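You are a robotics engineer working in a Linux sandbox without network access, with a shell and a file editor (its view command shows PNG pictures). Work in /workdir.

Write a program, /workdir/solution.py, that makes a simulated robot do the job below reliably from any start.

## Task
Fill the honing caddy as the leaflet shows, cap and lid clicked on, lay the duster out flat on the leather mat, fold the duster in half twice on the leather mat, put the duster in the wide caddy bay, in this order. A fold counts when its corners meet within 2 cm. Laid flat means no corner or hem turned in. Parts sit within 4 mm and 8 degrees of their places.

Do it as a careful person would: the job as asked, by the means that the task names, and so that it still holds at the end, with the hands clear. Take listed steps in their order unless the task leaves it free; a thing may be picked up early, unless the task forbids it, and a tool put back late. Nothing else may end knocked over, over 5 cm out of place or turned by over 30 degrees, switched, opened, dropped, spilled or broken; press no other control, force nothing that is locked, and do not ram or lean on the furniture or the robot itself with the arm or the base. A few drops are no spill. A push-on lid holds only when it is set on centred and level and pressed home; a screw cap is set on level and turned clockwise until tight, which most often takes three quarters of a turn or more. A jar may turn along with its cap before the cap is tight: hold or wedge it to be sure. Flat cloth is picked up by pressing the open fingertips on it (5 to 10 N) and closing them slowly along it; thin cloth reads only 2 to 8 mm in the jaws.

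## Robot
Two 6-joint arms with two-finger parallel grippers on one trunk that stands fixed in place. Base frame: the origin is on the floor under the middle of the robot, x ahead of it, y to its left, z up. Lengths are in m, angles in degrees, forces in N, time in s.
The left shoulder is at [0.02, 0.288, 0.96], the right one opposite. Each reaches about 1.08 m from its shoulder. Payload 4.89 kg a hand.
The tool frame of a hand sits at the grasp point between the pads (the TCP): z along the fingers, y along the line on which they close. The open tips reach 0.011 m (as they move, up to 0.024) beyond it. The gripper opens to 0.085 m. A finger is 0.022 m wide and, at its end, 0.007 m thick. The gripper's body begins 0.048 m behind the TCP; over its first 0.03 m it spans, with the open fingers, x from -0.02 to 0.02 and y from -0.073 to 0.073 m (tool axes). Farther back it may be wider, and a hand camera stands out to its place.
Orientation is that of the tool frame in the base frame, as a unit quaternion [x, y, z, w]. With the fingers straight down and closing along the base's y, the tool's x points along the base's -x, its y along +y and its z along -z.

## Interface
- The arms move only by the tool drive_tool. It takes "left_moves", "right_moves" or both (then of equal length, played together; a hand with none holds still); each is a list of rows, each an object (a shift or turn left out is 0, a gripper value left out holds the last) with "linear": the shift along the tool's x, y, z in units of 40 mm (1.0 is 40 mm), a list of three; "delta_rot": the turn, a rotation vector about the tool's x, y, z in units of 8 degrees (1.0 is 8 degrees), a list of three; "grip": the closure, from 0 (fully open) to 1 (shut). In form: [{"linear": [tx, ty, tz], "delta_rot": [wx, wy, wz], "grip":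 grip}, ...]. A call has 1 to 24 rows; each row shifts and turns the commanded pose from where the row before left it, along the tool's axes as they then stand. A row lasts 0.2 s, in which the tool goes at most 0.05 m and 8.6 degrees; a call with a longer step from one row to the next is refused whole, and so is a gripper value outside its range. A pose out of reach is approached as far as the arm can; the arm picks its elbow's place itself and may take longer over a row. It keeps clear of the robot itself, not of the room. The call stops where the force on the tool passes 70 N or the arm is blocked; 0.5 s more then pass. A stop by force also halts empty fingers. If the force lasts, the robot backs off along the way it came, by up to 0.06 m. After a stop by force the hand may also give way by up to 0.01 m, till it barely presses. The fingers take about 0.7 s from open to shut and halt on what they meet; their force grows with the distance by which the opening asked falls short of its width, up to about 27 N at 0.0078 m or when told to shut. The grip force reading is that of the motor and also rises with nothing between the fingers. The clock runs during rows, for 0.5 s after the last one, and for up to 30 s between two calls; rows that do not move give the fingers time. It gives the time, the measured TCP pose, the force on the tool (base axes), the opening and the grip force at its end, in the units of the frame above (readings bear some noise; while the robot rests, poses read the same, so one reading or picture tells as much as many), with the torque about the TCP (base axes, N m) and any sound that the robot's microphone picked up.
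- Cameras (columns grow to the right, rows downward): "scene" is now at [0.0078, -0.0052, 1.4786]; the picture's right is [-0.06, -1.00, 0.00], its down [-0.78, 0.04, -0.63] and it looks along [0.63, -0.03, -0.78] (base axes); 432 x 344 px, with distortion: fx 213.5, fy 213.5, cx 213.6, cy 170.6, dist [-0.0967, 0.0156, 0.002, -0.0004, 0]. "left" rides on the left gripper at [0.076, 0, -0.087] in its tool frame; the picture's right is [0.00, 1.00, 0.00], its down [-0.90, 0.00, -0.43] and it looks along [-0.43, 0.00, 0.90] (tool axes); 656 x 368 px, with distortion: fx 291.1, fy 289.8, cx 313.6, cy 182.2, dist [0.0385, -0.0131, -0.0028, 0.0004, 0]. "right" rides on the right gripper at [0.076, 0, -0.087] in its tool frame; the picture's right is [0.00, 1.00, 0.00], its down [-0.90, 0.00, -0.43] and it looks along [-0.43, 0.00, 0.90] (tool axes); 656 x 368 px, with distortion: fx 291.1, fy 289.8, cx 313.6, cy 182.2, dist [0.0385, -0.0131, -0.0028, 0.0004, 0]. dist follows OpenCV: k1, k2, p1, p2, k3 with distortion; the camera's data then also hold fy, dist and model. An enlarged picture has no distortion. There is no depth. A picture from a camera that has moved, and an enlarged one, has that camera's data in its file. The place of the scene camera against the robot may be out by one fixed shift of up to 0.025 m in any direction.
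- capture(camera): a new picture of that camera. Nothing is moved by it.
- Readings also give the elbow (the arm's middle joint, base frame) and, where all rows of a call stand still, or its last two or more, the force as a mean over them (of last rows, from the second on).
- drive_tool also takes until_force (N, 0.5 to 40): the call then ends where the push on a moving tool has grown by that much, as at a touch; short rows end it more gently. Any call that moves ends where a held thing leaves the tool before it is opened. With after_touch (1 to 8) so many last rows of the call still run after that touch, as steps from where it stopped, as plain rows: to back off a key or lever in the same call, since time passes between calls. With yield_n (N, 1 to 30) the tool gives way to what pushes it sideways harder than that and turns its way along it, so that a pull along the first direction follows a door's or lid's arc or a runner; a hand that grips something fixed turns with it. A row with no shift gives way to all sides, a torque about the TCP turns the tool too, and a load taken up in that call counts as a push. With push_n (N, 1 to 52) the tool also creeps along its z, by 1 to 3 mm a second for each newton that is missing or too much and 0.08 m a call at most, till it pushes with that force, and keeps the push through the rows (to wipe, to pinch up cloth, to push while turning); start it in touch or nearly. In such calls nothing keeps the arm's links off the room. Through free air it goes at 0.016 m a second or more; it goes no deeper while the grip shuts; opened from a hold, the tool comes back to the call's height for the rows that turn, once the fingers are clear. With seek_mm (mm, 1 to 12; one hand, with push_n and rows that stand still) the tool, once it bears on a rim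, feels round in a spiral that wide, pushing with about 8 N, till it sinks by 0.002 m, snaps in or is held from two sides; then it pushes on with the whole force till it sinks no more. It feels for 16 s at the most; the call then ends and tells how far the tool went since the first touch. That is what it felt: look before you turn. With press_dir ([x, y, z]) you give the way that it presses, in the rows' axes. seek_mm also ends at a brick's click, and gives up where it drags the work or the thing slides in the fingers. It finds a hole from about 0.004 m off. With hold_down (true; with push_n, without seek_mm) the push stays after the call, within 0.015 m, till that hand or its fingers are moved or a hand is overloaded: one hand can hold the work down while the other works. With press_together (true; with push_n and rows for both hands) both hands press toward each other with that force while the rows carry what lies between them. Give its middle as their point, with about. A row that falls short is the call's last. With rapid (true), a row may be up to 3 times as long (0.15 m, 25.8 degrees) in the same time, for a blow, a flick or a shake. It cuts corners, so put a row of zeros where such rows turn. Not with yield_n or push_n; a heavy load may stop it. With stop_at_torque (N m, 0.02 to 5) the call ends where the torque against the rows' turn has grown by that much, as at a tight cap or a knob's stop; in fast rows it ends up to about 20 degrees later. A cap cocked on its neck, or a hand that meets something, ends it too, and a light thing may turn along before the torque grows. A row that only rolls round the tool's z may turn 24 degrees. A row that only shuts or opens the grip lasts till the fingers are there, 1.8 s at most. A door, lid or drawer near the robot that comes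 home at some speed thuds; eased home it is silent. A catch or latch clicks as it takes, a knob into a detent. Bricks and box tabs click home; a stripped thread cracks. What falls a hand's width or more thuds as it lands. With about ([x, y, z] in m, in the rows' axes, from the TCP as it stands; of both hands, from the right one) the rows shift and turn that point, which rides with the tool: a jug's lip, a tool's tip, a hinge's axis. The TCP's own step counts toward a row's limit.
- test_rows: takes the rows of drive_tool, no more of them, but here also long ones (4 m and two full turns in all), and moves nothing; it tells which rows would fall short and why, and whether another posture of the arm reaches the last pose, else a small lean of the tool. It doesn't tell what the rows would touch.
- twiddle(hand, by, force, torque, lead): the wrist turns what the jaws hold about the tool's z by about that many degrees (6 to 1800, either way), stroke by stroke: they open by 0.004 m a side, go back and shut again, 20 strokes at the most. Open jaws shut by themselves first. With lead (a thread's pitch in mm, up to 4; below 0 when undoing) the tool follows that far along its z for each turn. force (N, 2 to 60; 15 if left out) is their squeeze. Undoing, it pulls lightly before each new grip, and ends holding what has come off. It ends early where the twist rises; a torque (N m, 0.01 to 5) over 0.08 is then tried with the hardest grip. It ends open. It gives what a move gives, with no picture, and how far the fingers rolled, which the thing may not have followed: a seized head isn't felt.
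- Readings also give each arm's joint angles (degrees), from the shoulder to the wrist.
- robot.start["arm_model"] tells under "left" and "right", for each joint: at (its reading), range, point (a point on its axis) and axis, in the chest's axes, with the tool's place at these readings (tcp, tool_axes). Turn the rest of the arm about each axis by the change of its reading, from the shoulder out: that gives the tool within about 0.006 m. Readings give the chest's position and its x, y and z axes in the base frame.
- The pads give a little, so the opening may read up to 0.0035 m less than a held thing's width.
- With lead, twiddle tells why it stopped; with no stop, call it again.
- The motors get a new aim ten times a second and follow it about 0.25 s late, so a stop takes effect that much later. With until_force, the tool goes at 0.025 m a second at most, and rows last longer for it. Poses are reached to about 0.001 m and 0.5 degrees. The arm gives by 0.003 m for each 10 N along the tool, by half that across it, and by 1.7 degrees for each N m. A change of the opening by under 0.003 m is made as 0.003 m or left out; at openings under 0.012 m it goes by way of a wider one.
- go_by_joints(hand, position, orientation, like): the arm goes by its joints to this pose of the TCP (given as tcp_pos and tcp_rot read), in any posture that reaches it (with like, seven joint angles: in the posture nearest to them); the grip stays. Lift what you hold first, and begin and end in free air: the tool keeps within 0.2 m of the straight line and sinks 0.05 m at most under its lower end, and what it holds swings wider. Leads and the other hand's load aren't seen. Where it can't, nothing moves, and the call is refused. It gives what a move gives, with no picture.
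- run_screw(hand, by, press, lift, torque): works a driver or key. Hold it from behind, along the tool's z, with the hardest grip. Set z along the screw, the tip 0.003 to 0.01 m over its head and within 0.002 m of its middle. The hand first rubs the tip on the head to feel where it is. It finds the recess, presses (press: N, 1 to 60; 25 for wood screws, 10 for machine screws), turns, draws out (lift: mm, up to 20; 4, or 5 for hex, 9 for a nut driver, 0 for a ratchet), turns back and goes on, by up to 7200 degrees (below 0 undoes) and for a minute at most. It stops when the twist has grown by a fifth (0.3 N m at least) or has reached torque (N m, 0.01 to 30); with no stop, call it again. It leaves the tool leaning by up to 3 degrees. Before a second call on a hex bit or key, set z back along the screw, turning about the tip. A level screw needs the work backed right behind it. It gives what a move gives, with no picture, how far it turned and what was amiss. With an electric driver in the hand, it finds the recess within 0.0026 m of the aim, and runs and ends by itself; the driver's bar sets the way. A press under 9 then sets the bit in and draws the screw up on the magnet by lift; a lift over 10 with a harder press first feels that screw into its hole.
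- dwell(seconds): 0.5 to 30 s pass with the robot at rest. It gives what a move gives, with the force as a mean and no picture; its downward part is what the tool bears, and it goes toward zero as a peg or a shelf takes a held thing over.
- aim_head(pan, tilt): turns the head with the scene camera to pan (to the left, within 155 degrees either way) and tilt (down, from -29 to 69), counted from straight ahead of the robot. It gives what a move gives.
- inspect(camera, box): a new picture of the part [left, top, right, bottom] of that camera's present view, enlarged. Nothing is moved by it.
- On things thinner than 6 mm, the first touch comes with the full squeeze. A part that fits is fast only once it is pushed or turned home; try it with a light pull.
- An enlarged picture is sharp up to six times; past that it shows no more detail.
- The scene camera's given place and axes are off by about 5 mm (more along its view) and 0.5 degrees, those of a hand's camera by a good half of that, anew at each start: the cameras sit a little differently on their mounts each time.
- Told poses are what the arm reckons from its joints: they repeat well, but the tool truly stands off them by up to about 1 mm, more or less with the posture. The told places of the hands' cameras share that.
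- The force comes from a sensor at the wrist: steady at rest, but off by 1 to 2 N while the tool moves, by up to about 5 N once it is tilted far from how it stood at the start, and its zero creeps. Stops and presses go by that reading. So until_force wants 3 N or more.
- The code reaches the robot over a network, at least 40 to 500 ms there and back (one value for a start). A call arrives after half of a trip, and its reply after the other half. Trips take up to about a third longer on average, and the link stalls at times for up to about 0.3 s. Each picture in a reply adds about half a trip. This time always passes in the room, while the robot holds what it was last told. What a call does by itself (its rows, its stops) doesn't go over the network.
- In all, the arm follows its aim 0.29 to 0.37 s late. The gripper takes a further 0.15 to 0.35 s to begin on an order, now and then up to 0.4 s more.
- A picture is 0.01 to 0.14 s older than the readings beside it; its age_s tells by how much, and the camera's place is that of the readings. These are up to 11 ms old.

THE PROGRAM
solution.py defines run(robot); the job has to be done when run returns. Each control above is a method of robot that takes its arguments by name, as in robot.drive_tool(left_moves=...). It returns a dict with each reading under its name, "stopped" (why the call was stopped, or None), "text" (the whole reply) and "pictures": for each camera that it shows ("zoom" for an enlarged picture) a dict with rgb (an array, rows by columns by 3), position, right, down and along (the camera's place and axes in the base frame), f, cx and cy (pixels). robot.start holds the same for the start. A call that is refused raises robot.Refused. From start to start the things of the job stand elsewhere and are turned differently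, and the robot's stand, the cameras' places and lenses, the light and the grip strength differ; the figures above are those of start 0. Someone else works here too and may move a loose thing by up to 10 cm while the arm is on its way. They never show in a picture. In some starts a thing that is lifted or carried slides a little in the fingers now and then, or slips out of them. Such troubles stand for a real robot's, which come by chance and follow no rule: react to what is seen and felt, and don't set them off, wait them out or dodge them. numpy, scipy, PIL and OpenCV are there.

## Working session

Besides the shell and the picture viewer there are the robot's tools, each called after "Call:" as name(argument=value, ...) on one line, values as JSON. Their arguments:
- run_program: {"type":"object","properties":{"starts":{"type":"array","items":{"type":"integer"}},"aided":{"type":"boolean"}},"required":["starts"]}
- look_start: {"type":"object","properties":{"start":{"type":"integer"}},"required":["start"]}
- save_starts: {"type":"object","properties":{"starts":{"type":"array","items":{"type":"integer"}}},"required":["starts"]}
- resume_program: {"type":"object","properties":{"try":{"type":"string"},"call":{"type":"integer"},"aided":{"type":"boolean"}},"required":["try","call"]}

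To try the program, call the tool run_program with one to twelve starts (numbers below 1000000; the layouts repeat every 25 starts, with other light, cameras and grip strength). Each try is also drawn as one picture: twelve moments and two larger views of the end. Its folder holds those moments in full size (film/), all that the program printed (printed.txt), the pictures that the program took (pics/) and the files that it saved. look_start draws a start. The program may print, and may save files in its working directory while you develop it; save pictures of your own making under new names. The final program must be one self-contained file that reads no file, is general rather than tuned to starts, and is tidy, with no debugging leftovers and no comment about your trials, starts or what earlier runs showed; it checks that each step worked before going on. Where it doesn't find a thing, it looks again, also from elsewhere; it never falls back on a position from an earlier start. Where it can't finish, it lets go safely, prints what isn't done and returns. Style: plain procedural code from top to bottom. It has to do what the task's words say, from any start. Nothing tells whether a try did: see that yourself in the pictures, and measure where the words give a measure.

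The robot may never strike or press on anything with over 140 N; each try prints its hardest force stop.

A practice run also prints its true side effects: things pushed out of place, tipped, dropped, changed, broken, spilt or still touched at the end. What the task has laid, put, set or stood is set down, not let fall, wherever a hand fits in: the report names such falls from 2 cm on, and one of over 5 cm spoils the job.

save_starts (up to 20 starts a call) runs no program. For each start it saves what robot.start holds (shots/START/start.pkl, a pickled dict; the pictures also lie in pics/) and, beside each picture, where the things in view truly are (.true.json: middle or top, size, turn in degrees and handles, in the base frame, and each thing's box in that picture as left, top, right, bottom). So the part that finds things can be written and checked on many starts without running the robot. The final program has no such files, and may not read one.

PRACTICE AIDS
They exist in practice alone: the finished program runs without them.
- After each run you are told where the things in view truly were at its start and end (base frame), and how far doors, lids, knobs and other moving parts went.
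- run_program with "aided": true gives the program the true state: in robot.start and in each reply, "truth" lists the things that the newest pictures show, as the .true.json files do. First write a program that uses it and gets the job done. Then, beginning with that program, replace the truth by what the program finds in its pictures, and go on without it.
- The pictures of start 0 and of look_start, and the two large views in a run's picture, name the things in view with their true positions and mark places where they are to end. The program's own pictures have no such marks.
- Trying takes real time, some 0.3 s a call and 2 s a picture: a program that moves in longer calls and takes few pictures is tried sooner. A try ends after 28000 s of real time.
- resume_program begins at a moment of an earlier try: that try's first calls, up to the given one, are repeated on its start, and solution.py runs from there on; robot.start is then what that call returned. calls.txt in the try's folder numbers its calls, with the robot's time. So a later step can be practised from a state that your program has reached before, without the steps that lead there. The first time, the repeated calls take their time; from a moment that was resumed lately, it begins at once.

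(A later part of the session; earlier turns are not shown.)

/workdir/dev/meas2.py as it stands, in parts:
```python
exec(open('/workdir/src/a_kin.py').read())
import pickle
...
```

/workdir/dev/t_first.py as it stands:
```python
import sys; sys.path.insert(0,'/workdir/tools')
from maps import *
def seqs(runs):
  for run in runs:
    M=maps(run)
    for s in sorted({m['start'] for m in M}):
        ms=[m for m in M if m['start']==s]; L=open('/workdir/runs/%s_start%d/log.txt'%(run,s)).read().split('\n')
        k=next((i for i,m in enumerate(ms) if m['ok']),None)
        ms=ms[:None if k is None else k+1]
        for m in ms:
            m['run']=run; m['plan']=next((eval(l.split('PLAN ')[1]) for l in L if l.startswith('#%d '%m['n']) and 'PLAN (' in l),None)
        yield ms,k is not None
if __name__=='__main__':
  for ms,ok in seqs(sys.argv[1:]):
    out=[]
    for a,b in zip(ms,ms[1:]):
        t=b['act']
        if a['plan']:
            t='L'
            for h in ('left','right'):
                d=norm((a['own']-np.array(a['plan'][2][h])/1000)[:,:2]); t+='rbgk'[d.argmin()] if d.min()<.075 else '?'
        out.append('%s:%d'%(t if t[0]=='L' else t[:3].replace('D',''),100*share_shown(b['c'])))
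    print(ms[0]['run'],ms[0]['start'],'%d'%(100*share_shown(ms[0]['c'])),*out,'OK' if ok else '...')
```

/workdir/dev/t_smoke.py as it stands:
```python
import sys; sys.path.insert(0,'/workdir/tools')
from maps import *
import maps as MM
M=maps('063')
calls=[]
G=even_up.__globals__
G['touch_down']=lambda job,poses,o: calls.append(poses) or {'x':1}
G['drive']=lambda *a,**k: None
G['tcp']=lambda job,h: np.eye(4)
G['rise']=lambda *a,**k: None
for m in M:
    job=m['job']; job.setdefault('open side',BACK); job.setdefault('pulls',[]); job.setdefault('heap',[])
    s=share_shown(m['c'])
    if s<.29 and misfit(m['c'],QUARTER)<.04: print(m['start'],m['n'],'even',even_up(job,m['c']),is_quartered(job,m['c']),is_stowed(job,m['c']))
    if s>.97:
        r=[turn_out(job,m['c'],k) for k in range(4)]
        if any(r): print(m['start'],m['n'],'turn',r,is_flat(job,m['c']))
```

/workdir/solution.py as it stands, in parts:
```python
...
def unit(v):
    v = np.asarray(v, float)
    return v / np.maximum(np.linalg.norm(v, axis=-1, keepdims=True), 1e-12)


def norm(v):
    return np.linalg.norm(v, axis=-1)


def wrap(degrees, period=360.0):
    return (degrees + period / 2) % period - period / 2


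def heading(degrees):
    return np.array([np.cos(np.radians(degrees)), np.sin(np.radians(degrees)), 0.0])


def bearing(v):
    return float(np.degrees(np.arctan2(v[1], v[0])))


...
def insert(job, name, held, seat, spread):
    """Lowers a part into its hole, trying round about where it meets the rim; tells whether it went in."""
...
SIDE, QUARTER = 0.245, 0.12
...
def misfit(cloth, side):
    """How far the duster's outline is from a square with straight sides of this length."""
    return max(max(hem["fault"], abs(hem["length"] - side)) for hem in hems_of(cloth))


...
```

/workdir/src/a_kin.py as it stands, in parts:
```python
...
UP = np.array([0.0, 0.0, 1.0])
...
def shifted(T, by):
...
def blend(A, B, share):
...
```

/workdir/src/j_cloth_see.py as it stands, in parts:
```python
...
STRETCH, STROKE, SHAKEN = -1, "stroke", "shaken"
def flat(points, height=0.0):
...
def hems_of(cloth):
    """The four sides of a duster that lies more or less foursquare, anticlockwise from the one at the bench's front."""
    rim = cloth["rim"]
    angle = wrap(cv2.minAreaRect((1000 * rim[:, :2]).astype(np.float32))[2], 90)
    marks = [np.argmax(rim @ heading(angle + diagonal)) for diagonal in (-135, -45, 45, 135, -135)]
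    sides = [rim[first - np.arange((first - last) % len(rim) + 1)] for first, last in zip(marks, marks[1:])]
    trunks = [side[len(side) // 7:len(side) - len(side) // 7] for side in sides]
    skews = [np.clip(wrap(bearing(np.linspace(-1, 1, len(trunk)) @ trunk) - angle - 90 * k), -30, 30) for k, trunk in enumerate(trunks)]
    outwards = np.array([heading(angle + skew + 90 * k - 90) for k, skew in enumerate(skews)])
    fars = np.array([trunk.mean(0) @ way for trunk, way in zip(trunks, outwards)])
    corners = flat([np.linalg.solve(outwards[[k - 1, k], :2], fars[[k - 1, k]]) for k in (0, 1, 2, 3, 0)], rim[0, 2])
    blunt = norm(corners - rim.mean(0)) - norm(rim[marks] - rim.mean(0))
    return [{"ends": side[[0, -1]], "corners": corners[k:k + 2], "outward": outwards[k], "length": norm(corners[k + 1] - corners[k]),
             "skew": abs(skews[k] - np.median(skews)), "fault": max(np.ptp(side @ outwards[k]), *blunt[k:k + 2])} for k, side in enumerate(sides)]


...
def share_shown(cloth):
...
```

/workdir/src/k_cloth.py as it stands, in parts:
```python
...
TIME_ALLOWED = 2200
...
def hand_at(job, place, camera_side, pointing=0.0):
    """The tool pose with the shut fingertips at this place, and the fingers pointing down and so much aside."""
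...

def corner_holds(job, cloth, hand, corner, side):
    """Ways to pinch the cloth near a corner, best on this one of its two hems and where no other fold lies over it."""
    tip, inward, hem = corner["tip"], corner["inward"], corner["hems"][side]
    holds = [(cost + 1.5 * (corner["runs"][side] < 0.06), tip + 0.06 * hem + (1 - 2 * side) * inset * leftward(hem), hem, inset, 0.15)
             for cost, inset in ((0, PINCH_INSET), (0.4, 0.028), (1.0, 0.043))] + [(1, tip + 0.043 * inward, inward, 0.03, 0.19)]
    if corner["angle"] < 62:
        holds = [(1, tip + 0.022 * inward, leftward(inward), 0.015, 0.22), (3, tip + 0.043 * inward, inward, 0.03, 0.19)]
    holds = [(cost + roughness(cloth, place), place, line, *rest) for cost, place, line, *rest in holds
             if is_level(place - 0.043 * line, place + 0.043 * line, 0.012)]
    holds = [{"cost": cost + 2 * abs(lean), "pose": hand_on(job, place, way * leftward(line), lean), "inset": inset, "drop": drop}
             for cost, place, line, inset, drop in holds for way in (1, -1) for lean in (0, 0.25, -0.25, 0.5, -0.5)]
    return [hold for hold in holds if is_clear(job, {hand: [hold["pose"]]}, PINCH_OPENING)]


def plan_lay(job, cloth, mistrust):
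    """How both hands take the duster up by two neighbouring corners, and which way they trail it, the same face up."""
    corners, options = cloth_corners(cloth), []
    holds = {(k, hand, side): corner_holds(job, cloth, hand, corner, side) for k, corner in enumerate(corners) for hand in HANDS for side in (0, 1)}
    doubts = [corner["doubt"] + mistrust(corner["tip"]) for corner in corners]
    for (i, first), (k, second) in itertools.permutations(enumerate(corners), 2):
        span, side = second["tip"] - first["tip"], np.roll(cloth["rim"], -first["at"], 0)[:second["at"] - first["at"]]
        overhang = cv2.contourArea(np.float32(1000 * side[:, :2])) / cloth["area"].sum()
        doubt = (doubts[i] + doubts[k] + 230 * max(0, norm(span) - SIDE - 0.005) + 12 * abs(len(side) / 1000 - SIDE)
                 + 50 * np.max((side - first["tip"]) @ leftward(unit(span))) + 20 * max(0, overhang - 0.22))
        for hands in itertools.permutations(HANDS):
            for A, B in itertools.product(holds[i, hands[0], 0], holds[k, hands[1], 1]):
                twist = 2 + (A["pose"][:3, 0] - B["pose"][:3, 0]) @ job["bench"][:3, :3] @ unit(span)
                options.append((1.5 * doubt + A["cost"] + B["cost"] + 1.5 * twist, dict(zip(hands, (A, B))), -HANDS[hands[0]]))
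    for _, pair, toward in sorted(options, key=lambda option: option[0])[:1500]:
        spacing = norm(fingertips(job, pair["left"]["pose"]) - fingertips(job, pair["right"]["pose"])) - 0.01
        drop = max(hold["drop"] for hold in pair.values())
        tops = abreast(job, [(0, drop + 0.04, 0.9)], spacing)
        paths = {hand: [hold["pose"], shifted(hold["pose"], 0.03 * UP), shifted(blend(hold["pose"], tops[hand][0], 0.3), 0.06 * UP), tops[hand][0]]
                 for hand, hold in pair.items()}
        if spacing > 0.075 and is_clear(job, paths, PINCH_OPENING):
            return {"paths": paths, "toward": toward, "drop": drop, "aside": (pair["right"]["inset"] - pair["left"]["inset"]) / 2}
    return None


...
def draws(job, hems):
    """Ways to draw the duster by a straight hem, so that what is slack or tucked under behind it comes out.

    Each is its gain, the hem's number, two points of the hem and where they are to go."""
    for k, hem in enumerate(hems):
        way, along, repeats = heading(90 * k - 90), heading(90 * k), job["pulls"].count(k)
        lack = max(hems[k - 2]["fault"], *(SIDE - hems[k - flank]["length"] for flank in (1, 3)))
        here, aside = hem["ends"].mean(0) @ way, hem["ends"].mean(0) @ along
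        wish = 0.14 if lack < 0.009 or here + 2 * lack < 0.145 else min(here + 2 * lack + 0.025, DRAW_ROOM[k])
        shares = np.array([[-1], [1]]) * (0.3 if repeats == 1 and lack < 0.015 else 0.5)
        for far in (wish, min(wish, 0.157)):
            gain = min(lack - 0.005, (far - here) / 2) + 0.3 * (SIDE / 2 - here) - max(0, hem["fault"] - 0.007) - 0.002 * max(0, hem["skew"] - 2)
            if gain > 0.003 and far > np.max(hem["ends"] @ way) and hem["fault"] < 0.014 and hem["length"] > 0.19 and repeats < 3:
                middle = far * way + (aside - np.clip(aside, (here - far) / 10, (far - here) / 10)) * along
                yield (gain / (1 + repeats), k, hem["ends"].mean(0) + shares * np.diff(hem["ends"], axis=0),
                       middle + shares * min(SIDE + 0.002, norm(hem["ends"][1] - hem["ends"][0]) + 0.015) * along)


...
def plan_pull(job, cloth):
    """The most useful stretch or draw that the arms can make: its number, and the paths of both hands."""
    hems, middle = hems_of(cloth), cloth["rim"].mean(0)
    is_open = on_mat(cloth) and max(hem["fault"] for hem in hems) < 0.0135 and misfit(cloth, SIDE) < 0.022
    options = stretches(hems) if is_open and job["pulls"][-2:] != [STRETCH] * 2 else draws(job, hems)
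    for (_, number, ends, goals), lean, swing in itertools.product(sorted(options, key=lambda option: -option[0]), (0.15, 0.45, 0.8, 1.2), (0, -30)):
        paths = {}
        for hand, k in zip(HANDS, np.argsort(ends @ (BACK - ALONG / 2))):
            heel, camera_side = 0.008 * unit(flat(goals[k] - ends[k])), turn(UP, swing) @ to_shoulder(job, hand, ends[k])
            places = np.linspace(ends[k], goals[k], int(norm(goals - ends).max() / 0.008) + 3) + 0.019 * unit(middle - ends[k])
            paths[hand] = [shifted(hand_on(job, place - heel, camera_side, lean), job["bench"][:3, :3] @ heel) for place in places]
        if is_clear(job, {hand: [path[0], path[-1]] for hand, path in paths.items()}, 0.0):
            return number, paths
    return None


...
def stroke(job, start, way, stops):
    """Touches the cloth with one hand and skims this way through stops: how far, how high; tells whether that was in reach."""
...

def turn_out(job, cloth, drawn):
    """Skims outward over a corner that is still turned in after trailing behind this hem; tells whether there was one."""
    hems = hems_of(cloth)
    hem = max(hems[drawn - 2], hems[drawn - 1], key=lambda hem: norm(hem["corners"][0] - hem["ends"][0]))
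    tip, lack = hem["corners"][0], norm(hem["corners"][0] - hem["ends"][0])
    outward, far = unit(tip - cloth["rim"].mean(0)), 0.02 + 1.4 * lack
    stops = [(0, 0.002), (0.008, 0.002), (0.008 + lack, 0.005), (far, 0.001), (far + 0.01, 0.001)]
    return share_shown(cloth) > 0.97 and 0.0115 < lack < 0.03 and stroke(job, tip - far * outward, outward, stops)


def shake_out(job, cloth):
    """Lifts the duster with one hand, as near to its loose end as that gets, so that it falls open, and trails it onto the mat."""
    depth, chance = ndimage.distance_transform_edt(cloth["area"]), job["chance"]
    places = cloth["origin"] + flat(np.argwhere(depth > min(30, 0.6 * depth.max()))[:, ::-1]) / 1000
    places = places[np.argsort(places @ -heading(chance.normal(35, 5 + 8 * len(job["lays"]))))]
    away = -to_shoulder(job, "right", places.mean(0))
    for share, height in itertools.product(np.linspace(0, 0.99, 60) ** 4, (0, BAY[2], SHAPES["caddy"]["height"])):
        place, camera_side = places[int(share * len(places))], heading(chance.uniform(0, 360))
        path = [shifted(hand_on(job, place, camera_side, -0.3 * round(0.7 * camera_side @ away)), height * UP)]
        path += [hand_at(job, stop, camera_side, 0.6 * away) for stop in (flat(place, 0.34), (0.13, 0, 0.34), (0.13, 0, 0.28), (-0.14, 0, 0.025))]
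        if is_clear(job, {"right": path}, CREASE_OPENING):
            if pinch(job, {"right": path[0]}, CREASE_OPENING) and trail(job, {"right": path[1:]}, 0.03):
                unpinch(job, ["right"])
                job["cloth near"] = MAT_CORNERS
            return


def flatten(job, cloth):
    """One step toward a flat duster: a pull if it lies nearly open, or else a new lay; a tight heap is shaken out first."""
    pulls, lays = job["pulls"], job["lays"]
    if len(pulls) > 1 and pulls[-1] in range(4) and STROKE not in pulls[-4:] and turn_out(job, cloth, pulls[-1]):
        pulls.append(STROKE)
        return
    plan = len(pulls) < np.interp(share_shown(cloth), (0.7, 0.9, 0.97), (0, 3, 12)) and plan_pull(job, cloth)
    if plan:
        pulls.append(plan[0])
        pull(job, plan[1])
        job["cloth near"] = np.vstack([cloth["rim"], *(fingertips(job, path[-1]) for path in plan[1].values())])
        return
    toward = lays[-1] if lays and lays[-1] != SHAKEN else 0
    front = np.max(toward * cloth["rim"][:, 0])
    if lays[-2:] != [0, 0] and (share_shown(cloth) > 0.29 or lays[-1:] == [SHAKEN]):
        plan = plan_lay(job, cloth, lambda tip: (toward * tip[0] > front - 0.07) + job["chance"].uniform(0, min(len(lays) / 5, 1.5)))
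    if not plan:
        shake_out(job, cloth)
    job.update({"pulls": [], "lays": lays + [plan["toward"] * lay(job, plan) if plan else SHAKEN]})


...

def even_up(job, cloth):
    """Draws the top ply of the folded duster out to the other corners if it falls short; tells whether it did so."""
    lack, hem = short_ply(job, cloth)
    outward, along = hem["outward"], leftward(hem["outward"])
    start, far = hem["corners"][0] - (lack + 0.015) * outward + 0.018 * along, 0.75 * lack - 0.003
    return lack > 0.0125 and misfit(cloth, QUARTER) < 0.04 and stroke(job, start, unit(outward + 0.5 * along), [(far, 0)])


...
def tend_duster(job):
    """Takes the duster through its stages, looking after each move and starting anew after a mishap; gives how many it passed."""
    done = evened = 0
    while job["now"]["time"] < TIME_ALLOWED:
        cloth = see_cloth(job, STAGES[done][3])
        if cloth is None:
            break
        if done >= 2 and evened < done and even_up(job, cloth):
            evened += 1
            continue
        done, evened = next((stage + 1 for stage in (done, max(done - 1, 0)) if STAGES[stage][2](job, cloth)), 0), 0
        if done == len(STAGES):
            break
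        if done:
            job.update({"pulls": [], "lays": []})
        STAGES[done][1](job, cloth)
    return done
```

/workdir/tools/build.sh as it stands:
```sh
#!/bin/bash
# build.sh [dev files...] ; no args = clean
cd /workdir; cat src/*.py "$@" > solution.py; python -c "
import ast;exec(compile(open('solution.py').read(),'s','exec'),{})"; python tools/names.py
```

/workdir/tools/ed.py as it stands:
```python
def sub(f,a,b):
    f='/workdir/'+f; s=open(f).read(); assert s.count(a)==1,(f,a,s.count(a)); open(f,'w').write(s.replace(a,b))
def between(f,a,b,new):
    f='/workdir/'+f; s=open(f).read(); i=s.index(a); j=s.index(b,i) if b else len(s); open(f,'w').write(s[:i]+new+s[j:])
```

```bash
cd /workdir && python - <<'E'
import sys; sys.path.insert(0,'tools')
from ed import sub
sub('src/k_cloth.py','''        shares = np.array([[-1], [1]]) * (0.3 if repeats == 1 and lack < 0.015 else 0.5)
''','''        span, shares = hem["ends"][1] - hem["ends"][0], np.array([[-1], [1]]) * (0.3 if repeats == 1 and lack < 0.015 else 0.5)
        taut = shares * min(SIDE + 0.002, norm(span) + 0.015) * heading(90 * k + np.clip(wrap(bearing(span) - 90 * k), -7, 7))
''')
sub('src/k_cloth.py','''                middle = far * way + (aside - np.clip(aside, (here - far) / 10, (far - here) / 10)) * along
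                yield (gain / (1 + repeats), k, hem["ends"].mean(0) + shares * np.diff(hem["ends"], axis=0),
                       middle + shares * min(SIDE + 0.002, norm(hem["ends"][1] - hem["ends"][0]) + 0.015) * along)
''','''                middle = (far - np.max(taut @ way)) * way + (aside - np.clip(aside, (here - far) / 10, (far - here) / 10)) * along
                yield gain / (1 + repeats), k, hem["ends"].mean(0) + shares * span, middle + taut
''')
sub('src/k_cloth.py','''def even_up(job, cloth):
    """Draws the top ply of the folded duster out to the other corners if it falls short; tells whether it did so."""''','''def even_up(job, cloth, allowed):
    """Draws the top ply of the folded duster out to the other corners if it falls too short; tells whether it did so."""''')
sub('src/k_cloth.py','return lack > 0.0125 and misfit(cloth, QUARTER) < 0.04 and stroke(job, start, unit(outward + 0.5 * along), [(far, 0)])','return lack > allowed and misfit(cloth, QUARTER) < 0.04 and stroke(job, start, unit(outward + 0.25 * along), [(far, 0)])')
sub('src/k_cloth.py','even_up(job, cloth):\n            evened','even_up(job, cloth, 0.013 + 0.0035 * evened):\n            evened')
sub('src/k_cloth.py','while job["now"]["time"] < TIME_ALLOWED:','while job["now"]["time"] < TIME_ALLOWED + 100 * done:')
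E
tools/build.sh; grep -n "#" solution.py | grep -v -- "-----" | cut -c1-200; grep -n "print(" solution.py; head -30 solution.py; awk 'length>145' solution.py | wc -l
cat > dev/t_pull2.py <<'E'
import sys; sys.path.insert(0,'/workdir/dev')
from t_first import *
for ms,ok in seqs(['064']):
    o=[]
    for m,nx in zip(ms,ms[1:]):
        if nx['act'][0]=='D':
            job=m['job']; p=plan_pull(job,m['c'])
            o.append(nx['act']+'=>'+(str(p[0])+':'+'/'.join('%d'%(1000*norm(x[0][:3,3]-x[-1][:3,3])) for x in p[1].values())+'|%+d'%(1000*(norm(p[1]['left'][-1][:3,3]-p[1]['right'][-1][:3,3])-norm(p[1]['left'][0][:3,3]-p[1]['right'][0][:3,3]))) if p else 'None'))
    print(ms[0]['start'],*o)
E
OMP_NUM_THREADS=1 python dev/t_pull2.py
```

```text
undefined [] unused ['run']
401:# Ranges of hue, depth of colour and brightness, all counted from the bench's own paint.
503:# Where each part belongs, in the leaflet's order: what takes it, and the place of its foot there.
523:# The workplace, from the middle of the mat: along the bench, toward the wall, up (m).
1130:        # A sheen may give its handle the bench's colour.
1380:# The inner plies of the second fold come out long; a duster with one diagonal longer by this much makes up for that.
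2017:# What the duster is to become, step by step: the move that leads there, the check of it, and the height of its outline then.
2052:        print("Not done: anything, as the caddy and the mat weren't found.")
2057:    print("Not done: " + ", ".join(undone) + "." if undone else "Done.")
import functools
import itertools

import cv2
import numpy as np
from scipy import ndimage, spatial
from scipy.spatial.transform import Rotation

UP = np.array([0.0, 0.0, 1.0])
MIRROR = np.diag([1.0, -1.0, 1.0, 1.0])


# ---------------------------------------------------------------- geometry

def unit(v):
    v = np.asarray(v, float)
    return v / np.maximum(np.linalg.norm(v, axis=-1, keepdims=True), 1e-12)


def norm(v):
    return np.linalg.norm(v, axis=-1)


def wrap(degrees, period=360.0):
    return (degrees + period / 2) % period - period / 2


def heading(degrees):
    return np.array([np.cos(np.radians(degrees)), np.sin(np.radians(degrees)), 0.0])

5
202 D-v85=>0:72/69|+14 D-u126=>3:94/96|+6 D+u46=>1:47/46|+7
205 D-u116=>3:116/116|+10 D-v60=>0:49/48|+6 D+u107=>1:99/99|+11 D+v70=>2:70/70|+1 D-u33=>3:32/32|+3 DS304:8=>-1:8/8|+16 D+v45=>2:35/34|+5 DS202:8=>-1:8/8|+16
209 D-u113=>3:107/107|+6 D+u93=>1:92/93|+5
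210 D+v95=>2:73/73|+5 D-u89=>3:89/89|+3 D+u72=>1:72/72|+5 DS307:7=>-1:7/7|+14
212 D+u34=>1:35/34|+5 D+v26=>2:26/26|+0 DS309:6=>-1:6/6|+12
213
215 D-u92=>3:92/92|+2 D-v60=>0:56/55|+7 D-v60=>1:71/76|+13 D+u101=>1:71/72|+14 D+v82=>2:70/69|+2 DS306:6=>-1:6/6|+13
218 D-u114=>3:97/97|+14 D+u78=>1:77/78|+8 DS289:9=>-1:9/9|+18 D-v57=>0:44/44|+1 D+v63=>2:62/63|+6
221
222 D+u99=>1:71/71|+10 D+v60=>2:22/33|+14 D-v8=>0:6/7|+10 D-v8=>2:22/22|+8 D-u44=>3:42/44|+11
223 D+v102=>2:97/98|+14 D-v79=>0:53/49|+13 D+v46=>2:45/46|+6 D+u20=>1:20/20|+2 D-v59=>0:45/44|+2 DS306:7=>-1:7/7|+15
227 D+u65=>1:62/65|+10 D+v34=>2:34/34|+1 D-u54=>3:53/52|+9 DS304:8=>-1:8/8|+17
```

```bash
cd /workdir && python - <<'E'
import sys; sys.path.insert(0,'tools')
from ed import sub
sub('src/k_cloth.py','''            gain = min(lack - 0.005, (far - here) / 2) + 0.3''','''            shift = far - np.max(taut @ way) - here
            gain = min(lack - 0.005, shift / 2) + 0.3''')
sub('src/k_cloth.py','''middle = (far - np.max(taut @ way)) * way + (aside - np.clip(aside, (here - far) / 10, (far - here) / 10)) * along''','''middle = (here + shift) * way + (aside - np.clip(aside, -shift / 10, shift / 10)) * along''')
E
tools/build.sh; awk 'length>140{print FILENAME": "FNR": "length}' src/*.py; OMP_NUM_THREADS=1 python dev/t_pull2.py | grep -E "^(215|222|205)"; sed -i "s/even_up(job,m\['c'\])/even_up(job,m['c'],.013)/; s/maps('063')/maps('064')/; s/^G\['rise'\]/G['rest_hands']=lambda job,h: h==['right'] and print('LEFT')\nG['rise']/" dev/t_smoke.py; OMP_NUM_THREADS=1 python dev/t_smoke.py | tr '\n' ';' | cut -c1-1500
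```

```text
undefined [] unused ['run']
src/j_cloth_see.py: 127: 146
src/k_cloth.py: 194: 148
src/k_cloth.py: 209: 147
src/k_cloth.py: 268: 149
src/k_cloth.py: 320: 146
205 D-u116=>3:116/116|+10 D-v60=>0:49/48|+6 D+u107=>1:99/99|+11 D+v70=>2:70/70|+1 D-u33=>3:32/32|+3 DS304:8=>-1:8/8|+16 D+v45=>2:35/34|+5 DS202:8=>-1:8/8|+16
215 D-u92=>3:92/92|+2 D-v60=>0:56/55|+7 D-v60=>1:71/76|+13 D+u101=>1:71/71|+14 D+v82=>2:70/69|+2 DS306:6=>-1:6/6|+13
222 D+u99=>1:71/71|+10 D+v60=>2:22/33|+14 D-v8=>None D-v8=>2:22/22|+8 D-u44=>3:42/44|+11
202 365 even True True False;202 374 even False True False;202 401 even False False True;205 321 turn [True, np.False_, np.False_, True] False;205 453 even True True False;205 463 even False True False;205 488 even False False True;209 363 even True True False;209 373 even True True False;209 388 even True True False;209 413 even False False True;210 428 even True True False;210 438 even False True False;210 463 even False False True;212 333 even False True False;212 342 even False True False;212 367 even False False True;215 281 turn [True, np.False_, np.False_, True] False;215 293 turn [True, np.False_, np.False_, True] False;215 302 turn [True, np.False_, np.False_, True] False;215 383 even True False False;215 392 even False True False;215 417 even False False True;218 315 turn [True, True, np.False_, np.False_] False;218 339 turn [True, True, np.False_, np.False_] False;218 408 even False True False;218 433 even False False True;222 271 turn [True, True, np.False_, np.False_] False;222 283 turn [True, True, np.False_, np.False_] False;222 349 even False True False;222 374 even False False True;223 374 even True True False;223 383 even False True False;223 408 even False False True;227 365 even False True False;227 392 even False False True;
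```

```bash
cd /workdir && python - <<'E'
import sys; sys.path.insert(0,'tools')
from ed import sub
sub('src/k_cloth.py','''def turn_out(job, cloth, drawn):
    """Skims outward over a corner that is still turned in after trailing behind this hem; tells whether there was one."""
    hems = hems_of(cloth)
    hem = max(hems[drawn - 2], hems[drawn - 1], key=lambda hem: norm(hem["corners"][0] - hem["ends"][0]))
''','''def turn_out(job, cloth, numbers):
    """Skims outward over that one of these corners which is turned in the most; tells whether there was one."""
    hems = hems_of(cloth)
    hem = max((hems[k] for k in numbers), key=lambda hem: norm(hem["corners"][0] - hem["ends"][0]))
''')
sub('src/k_cloth.py','''    if len(pulls) > 1 and pulls[-1] in range(4) and STROKE not in pulls[-4:] and turn_out(job, cloth, pulls[-1]):
        pulls.append(STROKE)
        return
    plan = len(pulls) < np.interp(share_shown(cloth), (0.7, 0.9, 0.97), (0, 3, 12)) and plan_pull(job, cloth)
''','''    plan = len(pulls) < np.interp(share_shown(cloth), (0.7, 0.9, 0.97), (0, 3, 12)) and plan_pull(job, cloth)
    trailed = len(pulls) > 1 and pulls[-1] in range(4) and (pulls[-1] - 2, pulls[-1] - 1)
    stubborn = trailed if plan else range(4)
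    if stubborn and STROKE not in pulls[-4:] and turn_out(job, cloth, stubborn):
        pulls.append(STROKE)
        return
''')
sub('src/j_cloth_see.py','''             "skew": abs(skews[k] - np.median(skews)), "fault": max(np.ptp(side @ outwards[k]), *blunt[k:k + 2])} for k, side in enumerate(sides)]''','''             "skew": abs(skews[k] - np.median(skews)), "fault": max(np.ptp(side @ outwards[k]), *blunt[k:k + 2])}
            for k, side in enumerate(sides)]''')
sub('src/k_cloth.py','''corner, side) for k, corner in enumerate(corners) for hand in HANDS for side in (0, 1)}''','''corner, side)
             for k, corner in enumerate(corners) for hand in HANDS for side in (0, 1)}''')
sub('src/k_cloth.py','''        paths = {hand: [hold["pose"], shifted(hold["pose"], 0.03 * UP), shifted(blend(hold["pose"], tops[hand][0], 0.3), 0.06 * UP), tops[hand][0]]
                 for hand, hold in pair.items()}''','''        paths = {hand: [hold["pose"], shifted(hold["pose"], 0.03 * UP), shifted(blend(hold["pose"], tops[hand][0], 0.3), 0.06 * UP)]
                 + tops[hand] for hand, hold in pair.items()}''')
sub('src/k_cloth.py','''    for (_, number, ends, goals), lean, swing in itertools.product(sorted(options, key=lambda option: -option[0]), (0.15, 0.45, 0.8, 1.2), (0, -30)):''','''    options = sorted(options, key=lambda option: -option[0])
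    for (_, number, ends, goals), lean, swing in itertools.product(options, (0.15, 0.45, 0.8, 1.2), (0, -30)):''')
sub('src/k_cloth.py','''        path += [hand_at(job, stop, camera_side, 0.6 * away) for stop in (flat(place, 0.34), (0.13, 0, 0.34), (0.13, 0, 0.28), (-0.14, 0, 0.025))]''','''        stops = (flat(place, 0.34), (0.13, 0, 0.34), (0.13, 0, 0.28), (-0.14, 0, 0.025))
        path += [hand_at(job, stop, camera_side, 0.6 * away) for stop in stops]''')
s=open('src/a_kin.py').read()
if not s.startswith('"""'): open('src/a_kin.py','w').write('"""Fills the honing caddy, then lays the duster flat on the mat, folds it twice and puts it in the wide bay."""\n'+s)
E
tools/build.sh; cat > dev/t_flat9.py <<'E'
import sys; sys.path.insert(0,'/workdir/dev')
from t_first import *
G=flatten.__globals__; did=[]
for n in ('pull','lay','shake_out','stroke'): G[n]=(lambda n:lambda *a:did.append(n) or True)(n)
for ms,ok in seqs(['064']):
    if ms[0]['start'] not in (222,215,205,218): continue
    for m in ms[:-1]:
        job=dict(m['job']); job['pulls']=list(job['pulls']); job.setdefault('heap',[]); flatten(job,m['c'])
    print(ms[0]['start'],did); did.clear()
E
OMP_NUM_THREADS=1 python dev/t_flat9.py
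```

```text
undefined [] unused ['run']
205 ['lay', 'lay', 'pull', 'pull', 'pull', 'pull', 'pull', 'pull', 'pull', 'pull']
215 ['lay', 'lay', 'lay', 'pull', 'pull', 'stroke', 'pull', 'pull', 'pull']
218 ['lay', 'lay', 'pull', 'pull', 'pull', 'pull', 'pull']
222 ['lay', 'pull', 'pull', 'stroke', 'stroke', 'pull']
```

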